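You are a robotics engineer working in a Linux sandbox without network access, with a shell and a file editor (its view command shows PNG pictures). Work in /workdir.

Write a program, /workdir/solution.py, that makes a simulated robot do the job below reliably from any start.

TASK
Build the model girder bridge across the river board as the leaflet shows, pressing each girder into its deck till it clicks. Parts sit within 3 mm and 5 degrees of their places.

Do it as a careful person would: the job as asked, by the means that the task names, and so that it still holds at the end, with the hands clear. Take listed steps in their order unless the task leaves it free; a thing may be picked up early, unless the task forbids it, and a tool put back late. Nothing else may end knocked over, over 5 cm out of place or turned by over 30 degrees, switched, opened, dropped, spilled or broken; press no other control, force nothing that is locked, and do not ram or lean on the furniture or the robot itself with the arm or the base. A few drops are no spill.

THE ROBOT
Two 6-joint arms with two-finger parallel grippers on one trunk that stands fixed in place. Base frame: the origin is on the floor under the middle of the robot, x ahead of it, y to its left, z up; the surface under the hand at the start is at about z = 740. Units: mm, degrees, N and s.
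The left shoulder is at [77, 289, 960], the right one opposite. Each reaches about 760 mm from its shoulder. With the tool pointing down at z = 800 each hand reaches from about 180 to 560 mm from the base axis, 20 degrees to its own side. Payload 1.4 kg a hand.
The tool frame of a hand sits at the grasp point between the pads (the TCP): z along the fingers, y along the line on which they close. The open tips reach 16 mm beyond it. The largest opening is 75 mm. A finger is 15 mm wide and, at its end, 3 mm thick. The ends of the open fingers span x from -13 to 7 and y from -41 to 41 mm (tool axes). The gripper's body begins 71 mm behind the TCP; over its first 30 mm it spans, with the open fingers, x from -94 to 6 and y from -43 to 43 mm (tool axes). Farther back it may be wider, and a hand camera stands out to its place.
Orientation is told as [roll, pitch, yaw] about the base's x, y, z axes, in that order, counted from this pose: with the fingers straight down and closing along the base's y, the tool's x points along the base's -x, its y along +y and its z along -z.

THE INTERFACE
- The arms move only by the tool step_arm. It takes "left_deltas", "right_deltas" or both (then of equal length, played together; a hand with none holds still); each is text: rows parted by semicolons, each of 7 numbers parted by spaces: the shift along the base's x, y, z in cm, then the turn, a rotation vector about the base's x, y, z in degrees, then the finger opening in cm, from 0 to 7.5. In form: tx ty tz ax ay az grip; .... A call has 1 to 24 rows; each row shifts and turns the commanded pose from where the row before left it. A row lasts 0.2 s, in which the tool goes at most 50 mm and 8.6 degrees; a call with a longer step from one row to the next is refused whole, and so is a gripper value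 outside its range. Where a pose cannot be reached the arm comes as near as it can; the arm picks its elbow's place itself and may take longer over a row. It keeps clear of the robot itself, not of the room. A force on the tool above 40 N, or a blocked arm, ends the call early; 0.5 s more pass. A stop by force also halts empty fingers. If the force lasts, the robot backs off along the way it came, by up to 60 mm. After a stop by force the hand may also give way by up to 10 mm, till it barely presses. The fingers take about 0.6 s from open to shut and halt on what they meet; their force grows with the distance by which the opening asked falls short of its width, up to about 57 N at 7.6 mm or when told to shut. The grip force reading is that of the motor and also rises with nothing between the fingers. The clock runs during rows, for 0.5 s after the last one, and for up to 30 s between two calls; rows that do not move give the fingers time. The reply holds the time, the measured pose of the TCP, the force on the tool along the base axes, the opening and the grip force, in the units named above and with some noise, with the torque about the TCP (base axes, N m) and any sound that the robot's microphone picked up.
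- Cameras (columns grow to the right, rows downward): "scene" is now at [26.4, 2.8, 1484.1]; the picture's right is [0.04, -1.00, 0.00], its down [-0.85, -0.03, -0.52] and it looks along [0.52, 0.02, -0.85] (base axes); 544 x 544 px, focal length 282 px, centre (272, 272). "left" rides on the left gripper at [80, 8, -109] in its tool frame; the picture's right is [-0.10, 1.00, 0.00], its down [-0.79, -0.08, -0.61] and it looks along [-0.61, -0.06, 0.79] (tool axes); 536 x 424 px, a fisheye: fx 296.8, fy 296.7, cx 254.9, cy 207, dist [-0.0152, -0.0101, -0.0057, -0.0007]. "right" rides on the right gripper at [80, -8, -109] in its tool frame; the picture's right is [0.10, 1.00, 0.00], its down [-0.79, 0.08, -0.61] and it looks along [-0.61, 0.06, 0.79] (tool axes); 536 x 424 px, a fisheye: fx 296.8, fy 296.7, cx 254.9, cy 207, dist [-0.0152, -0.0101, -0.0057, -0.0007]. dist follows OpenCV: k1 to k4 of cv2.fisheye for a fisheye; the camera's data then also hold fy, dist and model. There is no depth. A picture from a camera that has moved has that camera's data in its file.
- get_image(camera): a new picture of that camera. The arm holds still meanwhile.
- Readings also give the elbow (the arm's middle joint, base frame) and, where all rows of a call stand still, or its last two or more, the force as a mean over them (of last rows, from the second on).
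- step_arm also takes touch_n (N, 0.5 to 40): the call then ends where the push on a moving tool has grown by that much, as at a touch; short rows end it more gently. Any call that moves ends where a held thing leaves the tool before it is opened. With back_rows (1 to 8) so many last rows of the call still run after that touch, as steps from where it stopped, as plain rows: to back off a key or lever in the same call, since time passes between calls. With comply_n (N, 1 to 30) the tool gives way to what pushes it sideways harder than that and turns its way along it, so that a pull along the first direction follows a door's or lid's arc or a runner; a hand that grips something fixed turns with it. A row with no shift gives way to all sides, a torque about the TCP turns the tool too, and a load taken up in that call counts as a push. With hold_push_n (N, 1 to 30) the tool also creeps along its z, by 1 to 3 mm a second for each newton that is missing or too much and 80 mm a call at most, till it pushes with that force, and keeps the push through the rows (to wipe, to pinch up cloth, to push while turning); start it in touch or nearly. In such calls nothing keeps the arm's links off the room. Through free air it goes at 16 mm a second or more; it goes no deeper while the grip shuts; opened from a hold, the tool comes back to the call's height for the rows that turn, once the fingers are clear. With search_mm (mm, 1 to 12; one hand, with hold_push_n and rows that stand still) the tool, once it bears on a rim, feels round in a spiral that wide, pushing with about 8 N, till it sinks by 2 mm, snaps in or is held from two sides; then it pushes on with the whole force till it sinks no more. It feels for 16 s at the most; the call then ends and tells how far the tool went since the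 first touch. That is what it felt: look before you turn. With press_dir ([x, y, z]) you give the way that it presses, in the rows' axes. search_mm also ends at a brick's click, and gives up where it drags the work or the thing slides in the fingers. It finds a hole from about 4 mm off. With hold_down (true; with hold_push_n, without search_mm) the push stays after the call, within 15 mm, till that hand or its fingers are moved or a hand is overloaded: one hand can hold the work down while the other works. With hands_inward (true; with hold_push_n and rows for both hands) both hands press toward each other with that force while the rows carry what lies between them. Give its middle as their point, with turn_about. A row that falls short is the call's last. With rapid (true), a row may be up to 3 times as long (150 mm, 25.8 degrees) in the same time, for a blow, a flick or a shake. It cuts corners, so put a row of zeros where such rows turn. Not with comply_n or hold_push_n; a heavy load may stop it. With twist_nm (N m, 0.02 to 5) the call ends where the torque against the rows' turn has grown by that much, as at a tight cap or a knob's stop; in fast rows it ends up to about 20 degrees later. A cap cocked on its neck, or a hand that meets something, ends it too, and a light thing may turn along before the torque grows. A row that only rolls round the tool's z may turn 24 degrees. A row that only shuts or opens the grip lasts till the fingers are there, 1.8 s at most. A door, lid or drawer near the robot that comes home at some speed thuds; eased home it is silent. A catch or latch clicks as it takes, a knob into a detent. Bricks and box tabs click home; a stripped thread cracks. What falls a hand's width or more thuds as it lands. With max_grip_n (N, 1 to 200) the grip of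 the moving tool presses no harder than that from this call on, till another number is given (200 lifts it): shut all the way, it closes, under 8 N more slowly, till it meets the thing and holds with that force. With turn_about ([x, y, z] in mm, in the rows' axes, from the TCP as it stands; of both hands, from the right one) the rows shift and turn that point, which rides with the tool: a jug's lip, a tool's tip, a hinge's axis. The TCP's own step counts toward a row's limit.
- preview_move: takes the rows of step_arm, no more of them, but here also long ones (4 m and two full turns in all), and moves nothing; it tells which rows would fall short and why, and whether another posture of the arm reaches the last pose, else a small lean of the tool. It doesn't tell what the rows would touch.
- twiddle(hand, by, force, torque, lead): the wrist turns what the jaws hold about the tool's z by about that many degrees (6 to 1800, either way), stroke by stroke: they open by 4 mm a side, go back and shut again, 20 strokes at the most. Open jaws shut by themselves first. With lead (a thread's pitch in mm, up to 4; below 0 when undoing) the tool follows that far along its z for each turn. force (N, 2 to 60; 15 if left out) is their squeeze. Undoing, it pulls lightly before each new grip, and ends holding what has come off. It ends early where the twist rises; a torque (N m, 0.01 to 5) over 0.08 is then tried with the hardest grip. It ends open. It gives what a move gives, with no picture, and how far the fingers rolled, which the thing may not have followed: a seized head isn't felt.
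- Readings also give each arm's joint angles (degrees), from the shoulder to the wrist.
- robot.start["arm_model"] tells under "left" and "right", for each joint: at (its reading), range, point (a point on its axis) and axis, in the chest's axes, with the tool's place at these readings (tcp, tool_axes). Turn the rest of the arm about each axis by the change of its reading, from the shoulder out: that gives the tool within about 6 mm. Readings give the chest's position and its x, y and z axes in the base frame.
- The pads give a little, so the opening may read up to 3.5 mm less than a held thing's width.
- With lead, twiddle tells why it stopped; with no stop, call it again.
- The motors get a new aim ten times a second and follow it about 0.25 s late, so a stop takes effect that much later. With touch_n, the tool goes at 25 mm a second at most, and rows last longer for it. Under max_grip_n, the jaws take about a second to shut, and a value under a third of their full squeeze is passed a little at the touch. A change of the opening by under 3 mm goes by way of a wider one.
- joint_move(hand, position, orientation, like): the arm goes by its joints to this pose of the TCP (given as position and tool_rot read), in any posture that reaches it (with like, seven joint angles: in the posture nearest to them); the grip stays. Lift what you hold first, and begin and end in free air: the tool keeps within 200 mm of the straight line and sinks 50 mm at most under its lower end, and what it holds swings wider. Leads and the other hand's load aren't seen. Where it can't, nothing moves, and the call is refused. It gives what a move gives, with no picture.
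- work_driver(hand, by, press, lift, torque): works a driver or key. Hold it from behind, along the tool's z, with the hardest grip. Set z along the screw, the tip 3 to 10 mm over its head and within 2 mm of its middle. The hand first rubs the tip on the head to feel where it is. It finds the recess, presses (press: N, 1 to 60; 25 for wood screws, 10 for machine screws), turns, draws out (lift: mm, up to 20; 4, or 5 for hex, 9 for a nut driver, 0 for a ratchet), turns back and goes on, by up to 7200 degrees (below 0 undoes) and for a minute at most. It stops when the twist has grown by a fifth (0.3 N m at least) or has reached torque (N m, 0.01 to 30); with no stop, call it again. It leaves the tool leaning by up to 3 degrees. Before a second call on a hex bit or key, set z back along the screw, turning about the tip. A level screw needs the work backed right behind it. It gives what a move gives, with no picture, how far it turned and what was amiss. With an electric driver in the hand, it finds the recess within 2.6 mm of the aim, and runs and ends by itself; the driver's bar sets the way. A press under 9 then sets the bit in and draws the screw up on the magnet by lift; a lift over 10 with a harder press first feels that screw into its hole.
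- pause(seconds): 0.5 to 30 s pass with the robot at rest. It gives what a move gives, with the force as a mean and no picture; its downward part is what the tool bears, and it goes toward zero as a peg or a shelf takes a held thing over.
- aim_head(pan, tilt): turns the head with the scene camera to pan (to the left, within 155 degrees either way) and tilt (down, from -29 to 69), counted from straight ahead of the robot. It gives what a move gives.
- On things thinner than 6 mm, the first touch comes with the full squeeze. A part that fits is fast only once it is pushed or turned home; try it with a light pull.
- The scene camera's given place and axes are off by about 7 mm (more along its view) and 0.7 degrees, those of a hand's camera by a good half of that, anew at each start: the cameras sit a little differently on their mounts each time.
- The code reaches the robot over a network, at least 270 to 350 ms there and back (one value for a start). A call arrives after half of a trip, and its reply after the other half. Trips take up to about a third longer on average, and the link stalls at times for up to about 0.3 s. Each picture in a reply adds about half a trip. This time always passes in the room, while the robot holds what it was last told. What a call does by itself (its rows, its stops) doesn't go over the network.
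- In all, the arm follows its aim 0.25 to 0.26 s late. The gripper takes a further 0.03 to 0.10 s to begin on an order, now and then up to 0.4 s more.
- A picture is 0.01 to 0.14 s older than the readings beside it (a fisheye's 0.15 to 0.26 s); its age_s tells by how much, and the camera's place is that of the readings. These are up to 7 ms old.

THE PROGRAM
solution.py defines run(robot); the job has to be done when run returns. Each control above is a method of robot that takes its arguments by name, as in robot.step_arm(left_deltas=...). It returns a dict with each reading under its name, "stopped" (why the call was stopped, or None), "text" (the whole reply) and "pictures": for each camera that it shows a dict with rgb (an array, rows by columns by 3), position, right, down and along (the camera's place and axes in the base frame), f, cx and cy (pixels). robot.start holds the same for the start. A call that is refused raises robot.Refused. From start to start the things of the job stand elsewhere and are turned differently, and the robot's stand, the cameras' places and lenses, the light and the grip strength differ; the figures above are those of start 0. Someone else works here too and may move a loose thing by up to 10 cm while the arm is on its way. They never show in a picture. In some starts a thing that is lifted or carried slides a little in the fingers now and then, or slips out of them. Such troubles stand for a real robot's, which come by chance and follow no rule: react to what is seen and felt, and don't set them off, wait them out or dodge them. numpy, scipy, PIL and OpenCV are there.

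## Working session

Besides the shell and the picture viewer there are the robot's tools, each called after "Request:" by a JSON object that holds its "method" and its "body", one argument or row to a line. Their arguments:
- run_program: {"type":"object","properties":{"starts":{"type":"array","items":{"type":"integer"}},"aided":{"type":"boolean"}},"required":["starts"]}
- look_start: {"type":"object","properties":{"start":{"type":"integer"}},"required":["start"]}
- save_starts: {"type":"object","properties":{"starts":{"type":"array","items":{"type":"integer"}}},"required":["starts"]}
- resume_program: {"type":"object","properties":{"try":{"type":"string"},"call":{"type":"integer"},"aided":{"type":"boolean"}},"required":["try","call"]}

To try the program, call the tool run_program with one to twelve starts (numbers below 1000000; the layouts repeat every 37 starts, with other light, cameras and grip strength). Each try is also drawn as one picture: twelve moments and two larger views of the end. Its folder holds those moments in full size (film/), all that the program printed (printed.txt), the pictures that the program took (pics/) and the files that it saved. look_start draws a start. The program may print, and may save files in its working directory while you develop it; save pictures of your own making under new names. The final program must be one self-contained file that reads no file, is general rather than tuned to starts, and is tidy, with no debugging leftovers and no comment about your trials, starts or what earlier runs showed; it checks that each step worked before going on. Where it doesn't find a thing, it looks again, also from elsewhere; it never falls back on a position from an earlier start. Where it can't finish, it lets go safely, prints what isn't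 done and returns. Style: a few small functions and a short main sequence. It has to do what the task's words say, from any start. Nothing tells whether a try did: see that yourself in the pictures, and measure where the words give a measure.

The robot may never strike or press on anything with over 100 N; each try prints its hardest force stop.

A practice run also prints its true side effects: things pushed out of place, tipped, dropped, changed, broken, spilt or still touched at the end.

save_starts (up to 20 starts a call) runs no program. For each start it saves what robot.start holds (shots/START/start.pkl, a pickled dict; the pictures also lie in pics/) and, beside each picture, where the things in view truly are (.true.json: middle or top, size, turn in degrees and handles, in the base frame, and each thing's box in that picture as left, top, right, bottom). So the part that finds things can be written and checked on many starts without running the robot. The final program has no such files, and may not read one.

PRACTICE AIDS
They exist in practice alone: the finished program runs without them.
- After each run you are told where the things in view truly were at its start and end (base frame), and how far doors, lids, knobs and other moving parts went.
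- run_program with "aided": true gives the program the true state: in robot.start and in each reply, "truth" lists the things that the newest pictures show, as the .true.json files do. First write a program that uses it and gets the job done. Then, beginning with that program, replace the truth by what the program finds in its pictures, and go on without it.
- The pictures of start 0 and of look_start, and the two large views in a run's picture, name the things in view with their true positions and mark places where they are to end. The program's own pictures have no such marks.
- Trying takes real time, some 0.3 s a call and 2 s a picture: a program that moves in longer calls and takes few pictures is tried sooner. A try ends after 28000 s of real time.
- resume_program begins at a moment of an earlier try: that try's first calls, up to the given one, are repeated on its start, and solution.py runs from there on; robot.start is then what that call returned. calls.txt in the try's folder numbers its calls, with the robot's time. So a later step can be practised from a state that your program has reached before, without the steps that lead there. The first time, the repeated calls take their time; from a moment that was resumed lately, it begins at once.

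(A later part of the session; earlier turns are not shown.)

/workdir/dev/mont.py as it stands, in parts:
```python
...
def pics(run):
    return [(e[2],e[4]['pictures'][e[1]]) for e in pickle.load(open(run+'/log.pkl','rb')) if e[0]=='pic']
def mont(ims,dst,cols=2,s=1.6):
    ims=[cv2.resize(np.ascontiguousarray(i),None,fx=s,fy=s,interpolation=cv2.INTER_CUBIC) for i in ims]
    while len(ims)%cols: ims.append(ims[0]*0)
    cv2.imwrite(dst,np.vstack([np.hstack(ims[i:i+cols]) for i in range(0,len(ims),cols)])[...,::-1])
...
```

View /workdir/v/a.png

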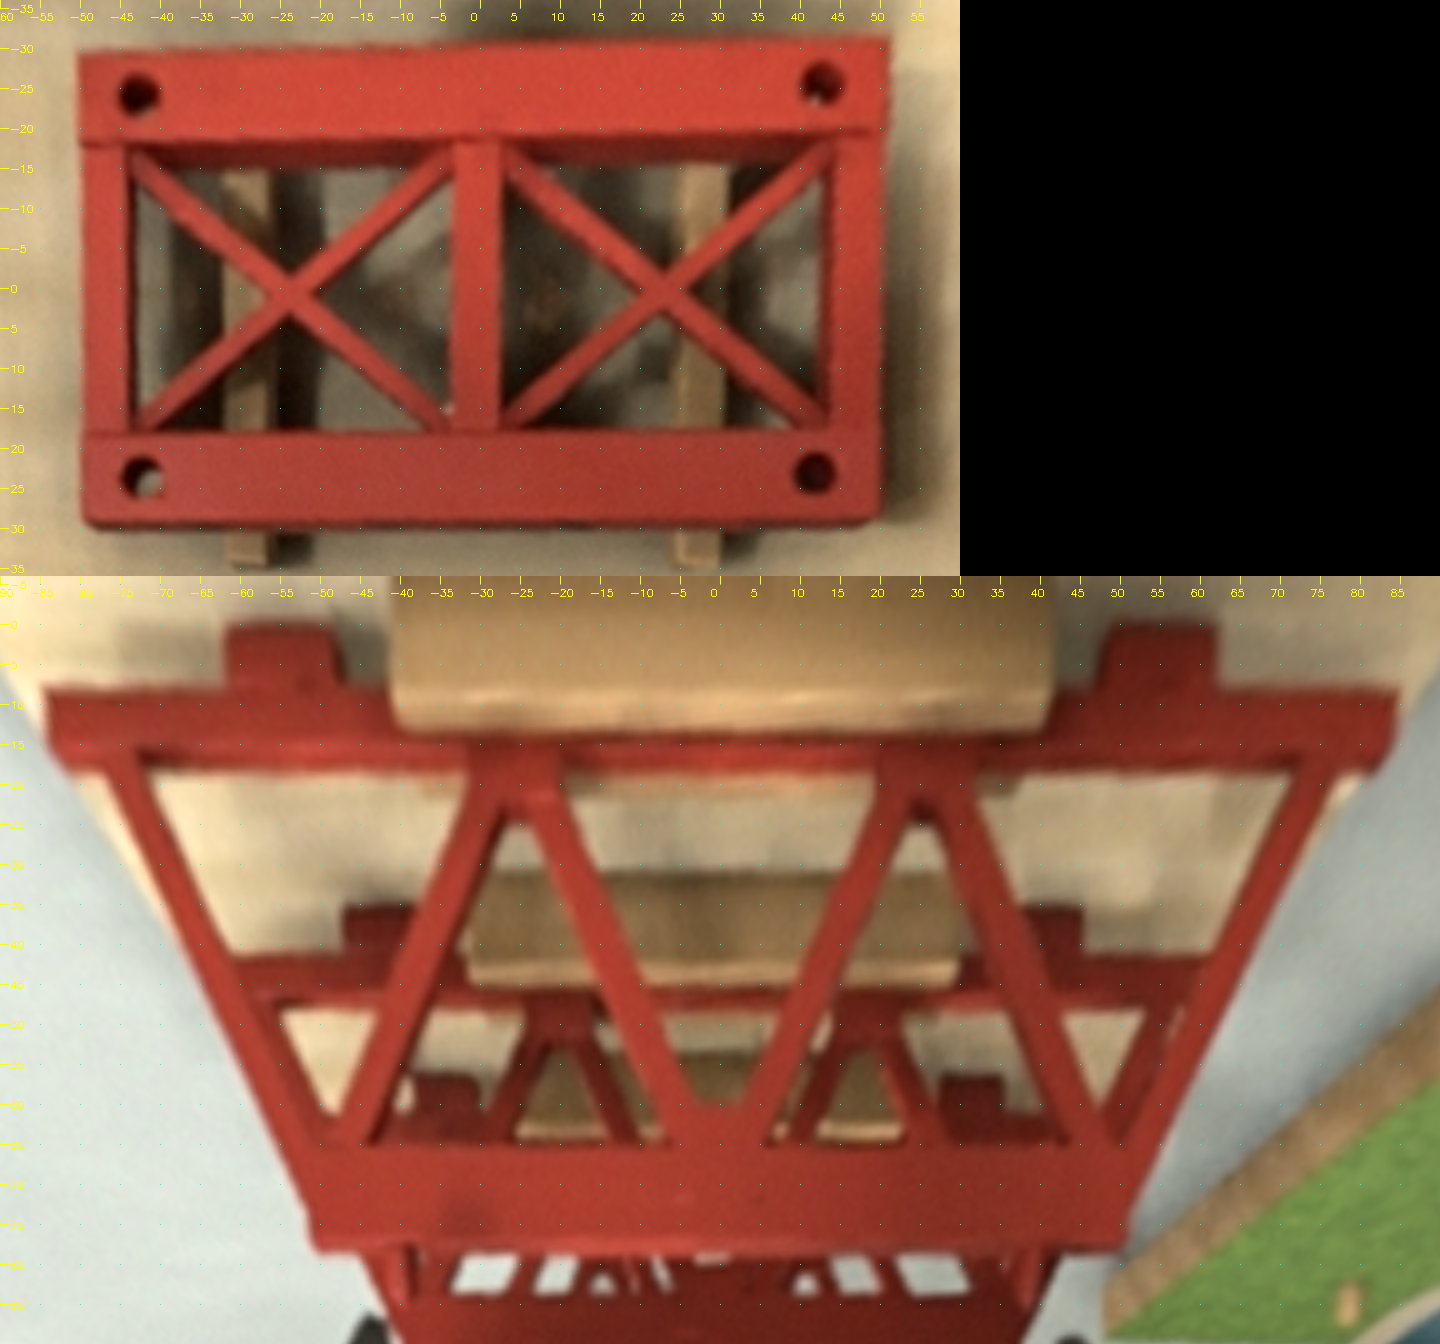

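View /workdir/v/b.png

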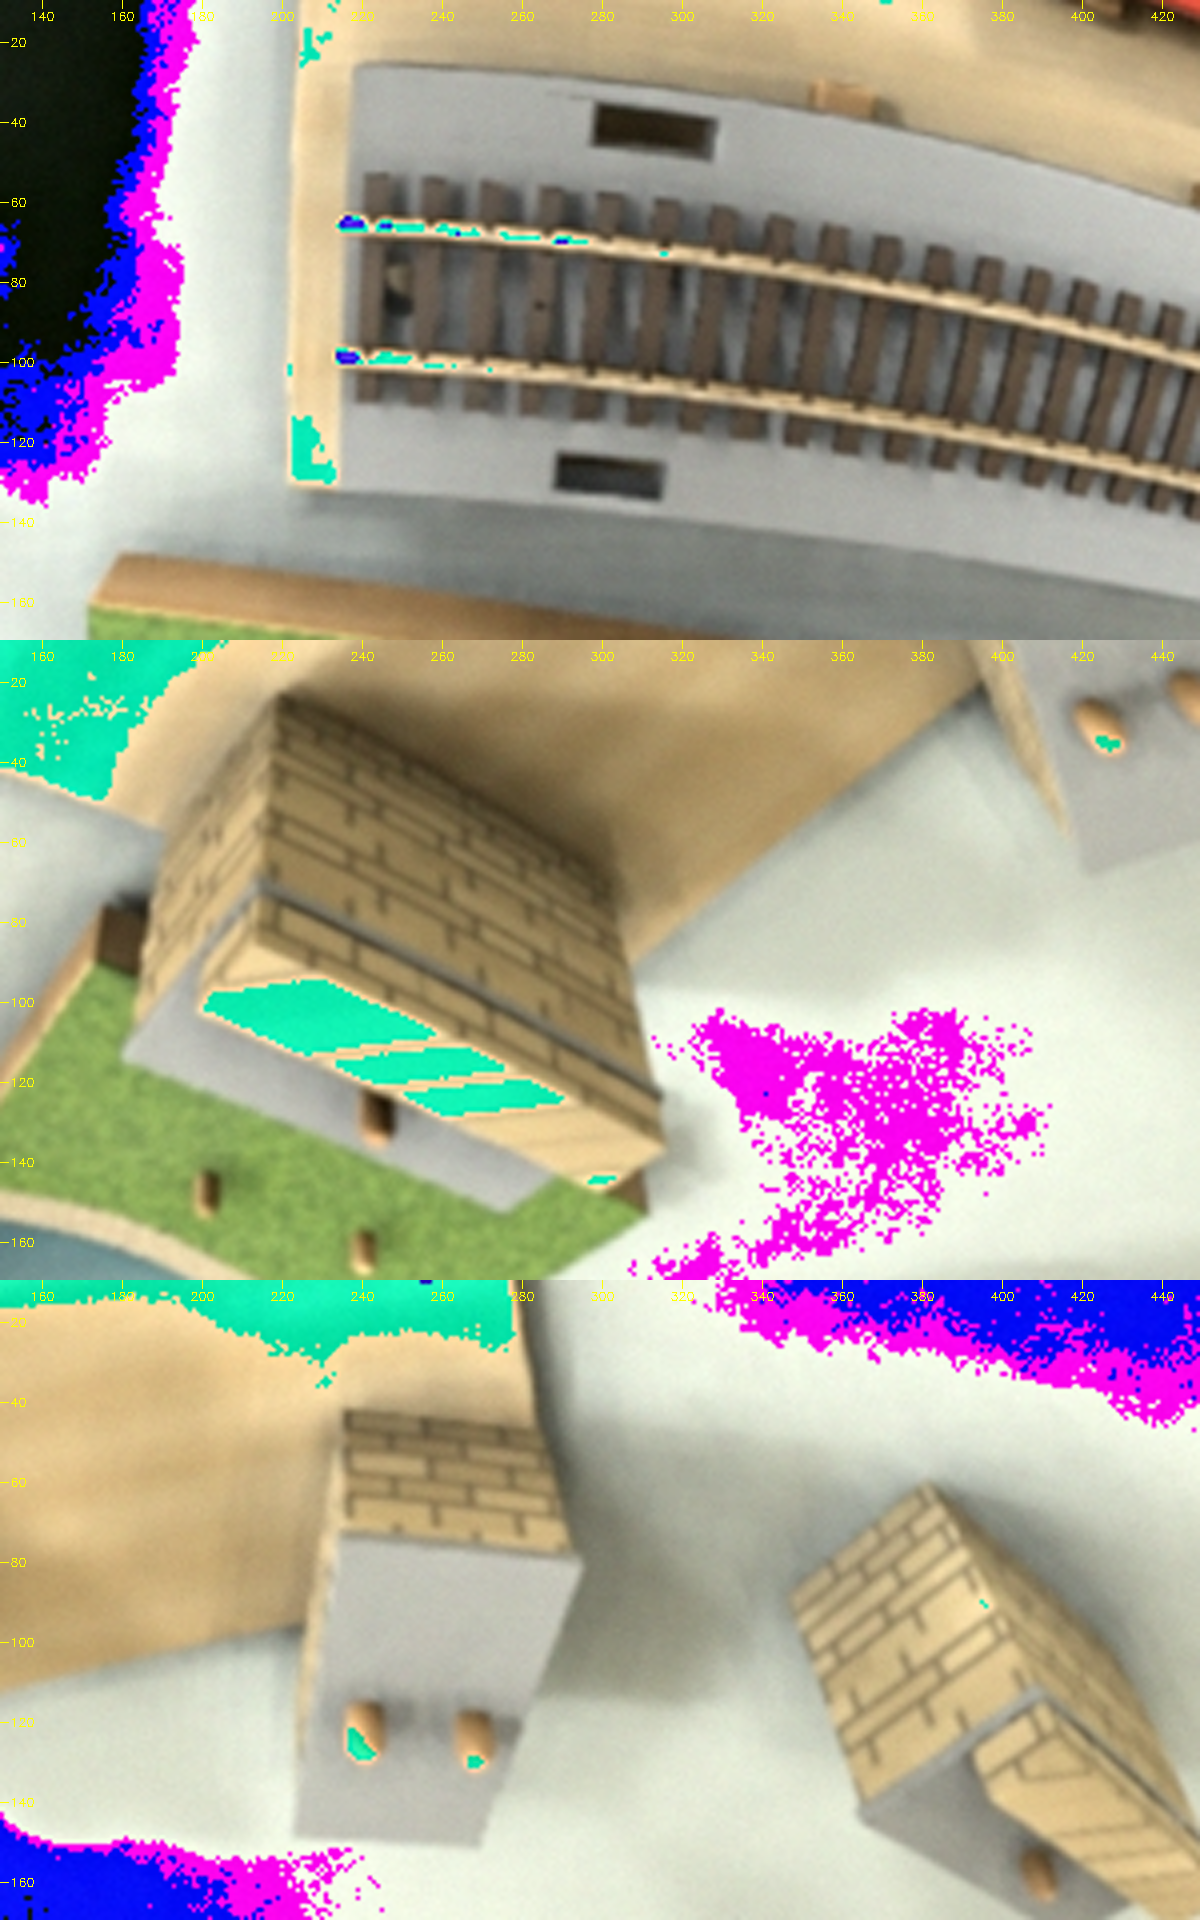

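```bash
cd /workdir; ls; ls dev runs; cat dev/exlib.py dev/kin.py dev/vis0.py dev/mont.py
```

```text
crop.py
dev
pics
runs
shots
solution.py
start0
v
dev:
exlib.py
kin.py
kin0.py
mont.py
vis0.py

runs:
002_start1
004_start4
005_start4
006_start0
007_start5
008_start5
009_start18
import numpy as np, pickle
from scipy.spatial.transform import Rotation as Rot
R0=np.diag([-1.,1,-1])
def rpy(r): return Rot.from_euler('xyz',r,degrees=True).as_matrix()@R0
LOG=[]
class H:
    def __init__(s,robot,side):
        s.r=robot; s.side=side; s.last=robot.start; s.grip=7.5
        s.cp,s.cR=s.pose()
    def pose(s):
        return np.array(s.last[s.side+'_position']),rpy(s.last[s.side+'_tool_rot'])
    def step(s,rows,**k):
        txt=';'.join(' '.join('%.4f'%v for v in r) for r in rows)
        s.last=s.r.step_arm(**{s.side+'_deltas':txt},**k)
        LOG.append(('step',s.side,rows,k,s.last))
        return s.last
    def go(s,p,R,grip=None,mm=40,deg=7,**k):
        if grip is not None: s.grip=grip
        p0,Ra=s.cp,s.cR
        d=np.array(p,float)-p0; w=Rot.from_matrix(R@Ra.T).as_rotvec(degrees=True)
        n=int(max(1,np.ceil(np.linalg.norm(d)/mm),np.ceil(np.linalg.norm(w)/deg)))
        rows=[[*(d/n/10),*(w/n),s.grip]]*n
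        for i in range(0,n,24): r=s.step(rows[i:i+24],**k)
        s.cp,s.cR=np.array(p,float),R
        q,Q=s.pose()
        print(s.side,'go',np.round(p,1),'err',np.round(q-p,1),np.round(Rot.from_matrix(Q@R.T).as_rotvec(degrees=True),1),'stop',r['stopped'],'F',r[s.side+'_ft_force'],'j',r[s.side+'_joint angles'],list(r.get('pictures',{})),r['t'])
        return r
    def pic(s,tag,cam=None):
        r=s.r.get_image(camera=cam or s.side)
        LOG.append(('pic',cam or s.side,tag,None,r))
        return r
def save():
    pickle.dump(LOG,open('log.pkl','wb'))
import numpy as np,pickle,json
from scipy.spatial.transform import Rotation as Rot
np.set_printoptions(precision=2,suppress=True,linewidth=170)
def rot(ax,a): return Rot.from_euler(ax,a,degrees=True).as_matrix()
DOWN=np.diag([-1.,1,-1]); TOOL=np.array([[0,0,1],[0,1,0],[-1,0,0.]])
def fk(side,q):
    s=1 if side=='left' else -1
    R=rot('z',q[0]);p=np.array([60,300*s,960.])+R@[20,0,0]
    R=R@rot('y',q[1]);p=p+R@[0,0,264]
    R=R@rot('y',q[2]);p=p+R@[245,0,60]
    R=R@rot('y',q[3]);p=p+R@[74,0,0]
    R=R@rot('z',q[4])@rot('x',q[5]);p=p+R@[166.3,0,-44]
    return p,R@TOOL
def fromread(side,j):
    s=1 if side=='left' else -1
    return np.array([-s*j[0],j[1],j[3]-90,j[4],s*(j[5]-90),-s*j[6]])
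def ik(side,p,R):
    s=1 if side=='left' else -1
    W=R@TOOL.T; w=p-W@[166.3,0,-44]-np.array([60,300*s,960.])
    az=np.degrees(np.arctan2(w[1],w[0]))
    pitch,q5,q6=Rot.from_matrix(rot('z',-az)@W).as_euler('YZX',degrees=True)
    r=np.hypot(w[0],w[1])-20-74*np.cos(np.radians(pitch)); z=w[2]+74*np.sin(np.radians(pitch))
    d=np.hypot(r,z); L=np.hypot(245,60)
    if d>=264+L: return None
    a=np.degrees(np.arccos((264**2+d*d-L*L)/(2*264*d))); b=np.degrees(np.arccos((264**2+L*L-d*d)/(2*264*L)))
    q2=90-np.degrees(np.arctan2(z,r))-a
    q3=90-b+np.degrees(np.arctan2(60,245))
    return np.array([az,q2,q3,pitch-q2-q3,q5,q6])
def margin(side,p,R):
    q=ik(side,p,R)
    if q is None: return -99
    return min(q[2]+76.2-10,85-q[2],88-abs(q[3]),88-abs(q[4]),118-abs(q[5]),q[1]+88,118-q[1])
def truth(s):
    th={}
    for c in ['scene','left','right']:
        for t in json.load(open(f'/workdir/shots/{s}/pics/000_{c}.true.json'))['things']:
            th[(t['name'],tuple(t['centre']))]=t
    return list(th.values())
if __name__=='__main__':
    from exlib import rpy
    L=pickle.load(open('../runs/005_start4/log.pkl','rb'))
    for e in L[::12]:
        if e[0]!='step': continue
        s=e[1]; r=e[4]; q=fromread(s,r[s+'_joint angles'])
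        p,R=fk(s,q)
        print(s,p-r[s+'_position'],Rot.from_matrix(R@rpy(r[s+'_tool_rot']).T).as_rotvec(degrees=True),ik(s,p,R)-q)
    # reach maps: closing axis along x, lean within the y-z plane
    for name,z in (('deck',818),('girder hover',905),('girder',885)):
      print(name,'max x for the right arm; columns: lean (towards +y) with camera on -y side | camera on +y side')
      for y in (-200,-100,0,50,100,150,200):
        row=[]
        for yaw in (90,-90):
          for lean in (0,15,30,45,55):
            R=rot('x',lean)@rot('z',yaw)@DOWN
            xs=[x for x in range(300,700,5) if margin('right',np.array([x,y,z]),R)>4]
            row.append(max(xs) if xs else 0)
        print(y,row)
import cv2, numpy as np
from scipy.spatial import ConvexHull
from scipy.spatial.transform import Rotation

def pose(shift=(0,0,0), turn=np.eye(3)):
    T=np.eye(4); T[:3,:3],T[:3,3]=turn,shift; return T
def spin(axis,deg): return Rotation.from_euler(axis,deg,degrees=True).as_matrix()
def twist(v): return pose(v[:3],Rotation.from_rotvec(v[3:],degrees=True).as_matrix())
def untwist(T): return np.r_[T[:3,3],Rotation.from_matrix(T[:3,:3]).as_rotvec(degrees=True)]
def carry(T,p): return np.asarray(p,float)@T[:3,:3].T+T[:3,3]
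inv=np.linalg.inv
class View:
    def __init__(s,pic):
        s.pic=pic; s.rgb=pic['rgb'].astype(np.float32)
        s.read=pose(pic['position'],Rotation.from_matrix(np.array([pic['right'],pic['down'],pic['along']]).T).as_matrix())
        s.T=s.read.copy()
    def pixels(s,c):
        p=s.pic; r=np.hypot(c[...,0],c[...,1])+1e-9
        if 'dist' in p:
            t=np.arctan2(r,c[...,2]); k=np.polyval([*p['dist'][::-1],1],np.minimum(t,1.3)**2)*t/r
        else: k=1/np.maximum(c[...,2],1e-3)
        return np.stack([p['cx']+p['f']*k*c[...,0],p['cy']+p.get('fy',p['f'])*k*c[...,1]],-1)
    def rays(s,uv):
        p=s.pic; uv=np.asarray(uv,float); x=(uv[...,0]-p['cx'])/p['f']; y=(uv[...,1]-p['cy'])/p.get('fy',p['f'])
        r=np.hypot(x,y)+1e-9
        if 'dist' not in p: return np.stack([x,y,x*0+1],-1)
        t=r.copy()
        for _ in range(10): t=r/np.polyval([*p['dist'][::-1],1],t*t)
        return np.stack([np.sin(t)*x/r,np.sin(t)*y/r,np.cos(t)],-1)
    def project(s,w): return s.pixels(carry(inv(s.T),w))
    def flat(s,T,xr,yr,step,interp=cv2.INTER_CUBIC):
        X,Y=np.meshgrid(np.arange(*xr,step),np.arange(*yr,step))
        uv=s.project(carry(T,np.stack([X,Y,X*0],-1))).astype(np.float32)
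        return cv2.remap(s.rgb,uv[...,0],uv[...,1],interp)
def pnp(v,T,pts,uv):
    from scipy.optimize import least_squares
    f=lambda x:(v.project(carry(T@twist(x),pts))-uv).ravel()
    r=least_squares(f,np.zeros(6)); return T@twist(r.x),np.abs(r.fun).max()
def grid(im,xr,yr,step,every=10):
    im=np.ascontiguousarray(np.clip(im,0,255).astype('u1'))
    for x in range(int(np.ceil(xr[0]/every))*every,int(xr[1]),every):
        u=int(round((x-xr[0])/step)); cv2.line(im,(u,0),(u,8),(255,255,0)); cv2.putText(im,str(x),(u-10,20),0,0.35,(255,255,0))
        for y in range(int(np.ceil(yr[0]/every))*every,int(yr[1]),every): im[min(int(round((y-yr[0])/step)),len(im)-1),min(u,im.shape[1]-1)]=(0,255,255)
    for y in range(int(np.ceil(yr[0]/every))*every,int(yr[1]),every):
        u=int(round((y-yr[0])/step)); cv2.line(im,(0,u),(8,u),(255,255,0)); cv2.putText(im,str(y),(10,u+4),0,0.35,(255,255,0))
    return im
import cv2,numpy as np,pickle,sys
def pics(run):
    return [(e[2],e[4]['pictures'][e[1]]) for e in pickle.load(open(run+'/log.pkl','rb')) if e[0]=='pic']
def mont(ims,dst,cols=2,s=1.6):
    ims=[cv2.resize(np.ascontiguousarray(i),None,fx=s,fy=s,interpolation=cv2.INTER_CUBIC) for i in ims]
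    while len(ims)%cols: ims.append(ims[0]*0)
    cv2.imwrite(dst,np.vstack([np.hstack(ims[i:i+cols]) for i in range(0,len(ims),cols)])[...,::-1])
def zoom(pic,x0,y0,x1,y1,s,gain=1.5):
    im=np.clip(pic['rgb'][y0:y1,x0:x1]*gain,0,255).astype('u1')
    im=np.ascontiguousarray(cv2.resize(im,None,fx=s,fy=s,interpolation=cv2.INTER_CUBIC))
    for x in range((x0//20+1)*20,x1,20):
        u=int((x-x0+.5)*s); cv2.line(im,(u,0),(u,8),(255,255,0)); cv2.putText(im,str(x),(u-12,20),0,0.4,(255,255,0))
    for y in range((y0//20+1)*20,y1,20):
        u=int((y-y0+.5)*s); cv2.line(im,(0,u),(8,u),(255,255,0)); cv2.putText(im,str(y),(10,u+4),0,0.4,(255,255,0))
    return im
```

View /workdir/start0/pics/000_scene.png

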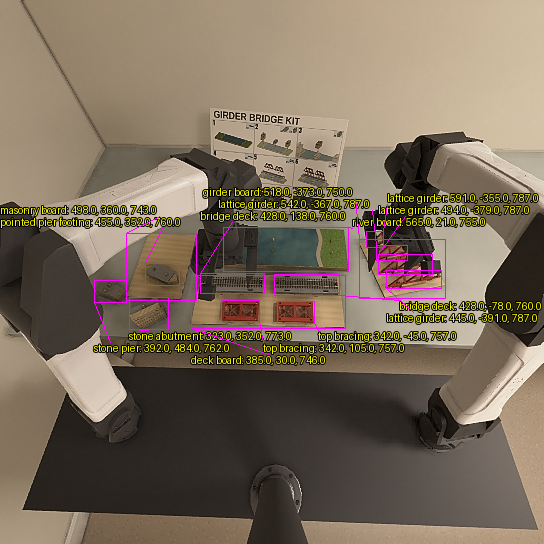

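```bash
cd /workdir/dev; python -c "
from mont import *
P=pics('../runs/009_start18')
print([(i,t) for i,(t,p) in enumerate(P)])
print(P[0][1].keys())
mont([P[i][1]['rgb'] for i in (0,3,6,9,12,15,17,20,23,26,28,31)],'../v/a.png',cols=3,s=1.1)
mont([P[i][1]['rgb'] for i in (32,36,40,44,49,50,51,52,53,54,55,56)],'../v/b.png',cols=3,s=1.1)
"
```

```text
[(0, 'river'), (1, 'river'), (2, 'river'), (3, 'river'), (4, 'river'), (5, 'river'), (6, 'river'), (7, 'river'), (8, 'river'), (9, 'river'), (10, 'river'), (11, 'river'), (12, 'river'), (13, 'river'), (14, 'river'), (15, 'river'), (16, 'river'), (17, 'deck'), (18, 'deck'), (19, 'deck'), (20, 'deck'), (21, 'deck'), (22, 'deck'), (23, 'brace'), (24, 'brace'), (25, 'brace'), (26, 'girder'), (27, 'girder'), (28, 'girder'), (29, 'girder'), (30, 'girder'), (31, 'girder'), (32, 'river'), (33, 'river'), (34, 'river'), (35, 'river'), (36, 'river'), (37, 'river'), (38, 'river'), (39, 'river'), (40, 'river'), (41, 'river'), (42, 'river'), (43, 'river'), (44, 'river'), (45, 'river'), (46, 'river'), (47, 'river'), (48, 'river'), (49, 'abut'), (50, 'abut'), (51, 'abut'), (52, 'abut'), (53, 'pier'), (54, 'pier'), (55, 'pier'), (56, 'pier')]
dict_keys(['position', 'right', 'down', 'along', 'f', 'cx', 'cy', 'fy', 'dist', 'model', 'age_s', 'rgb'])
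```

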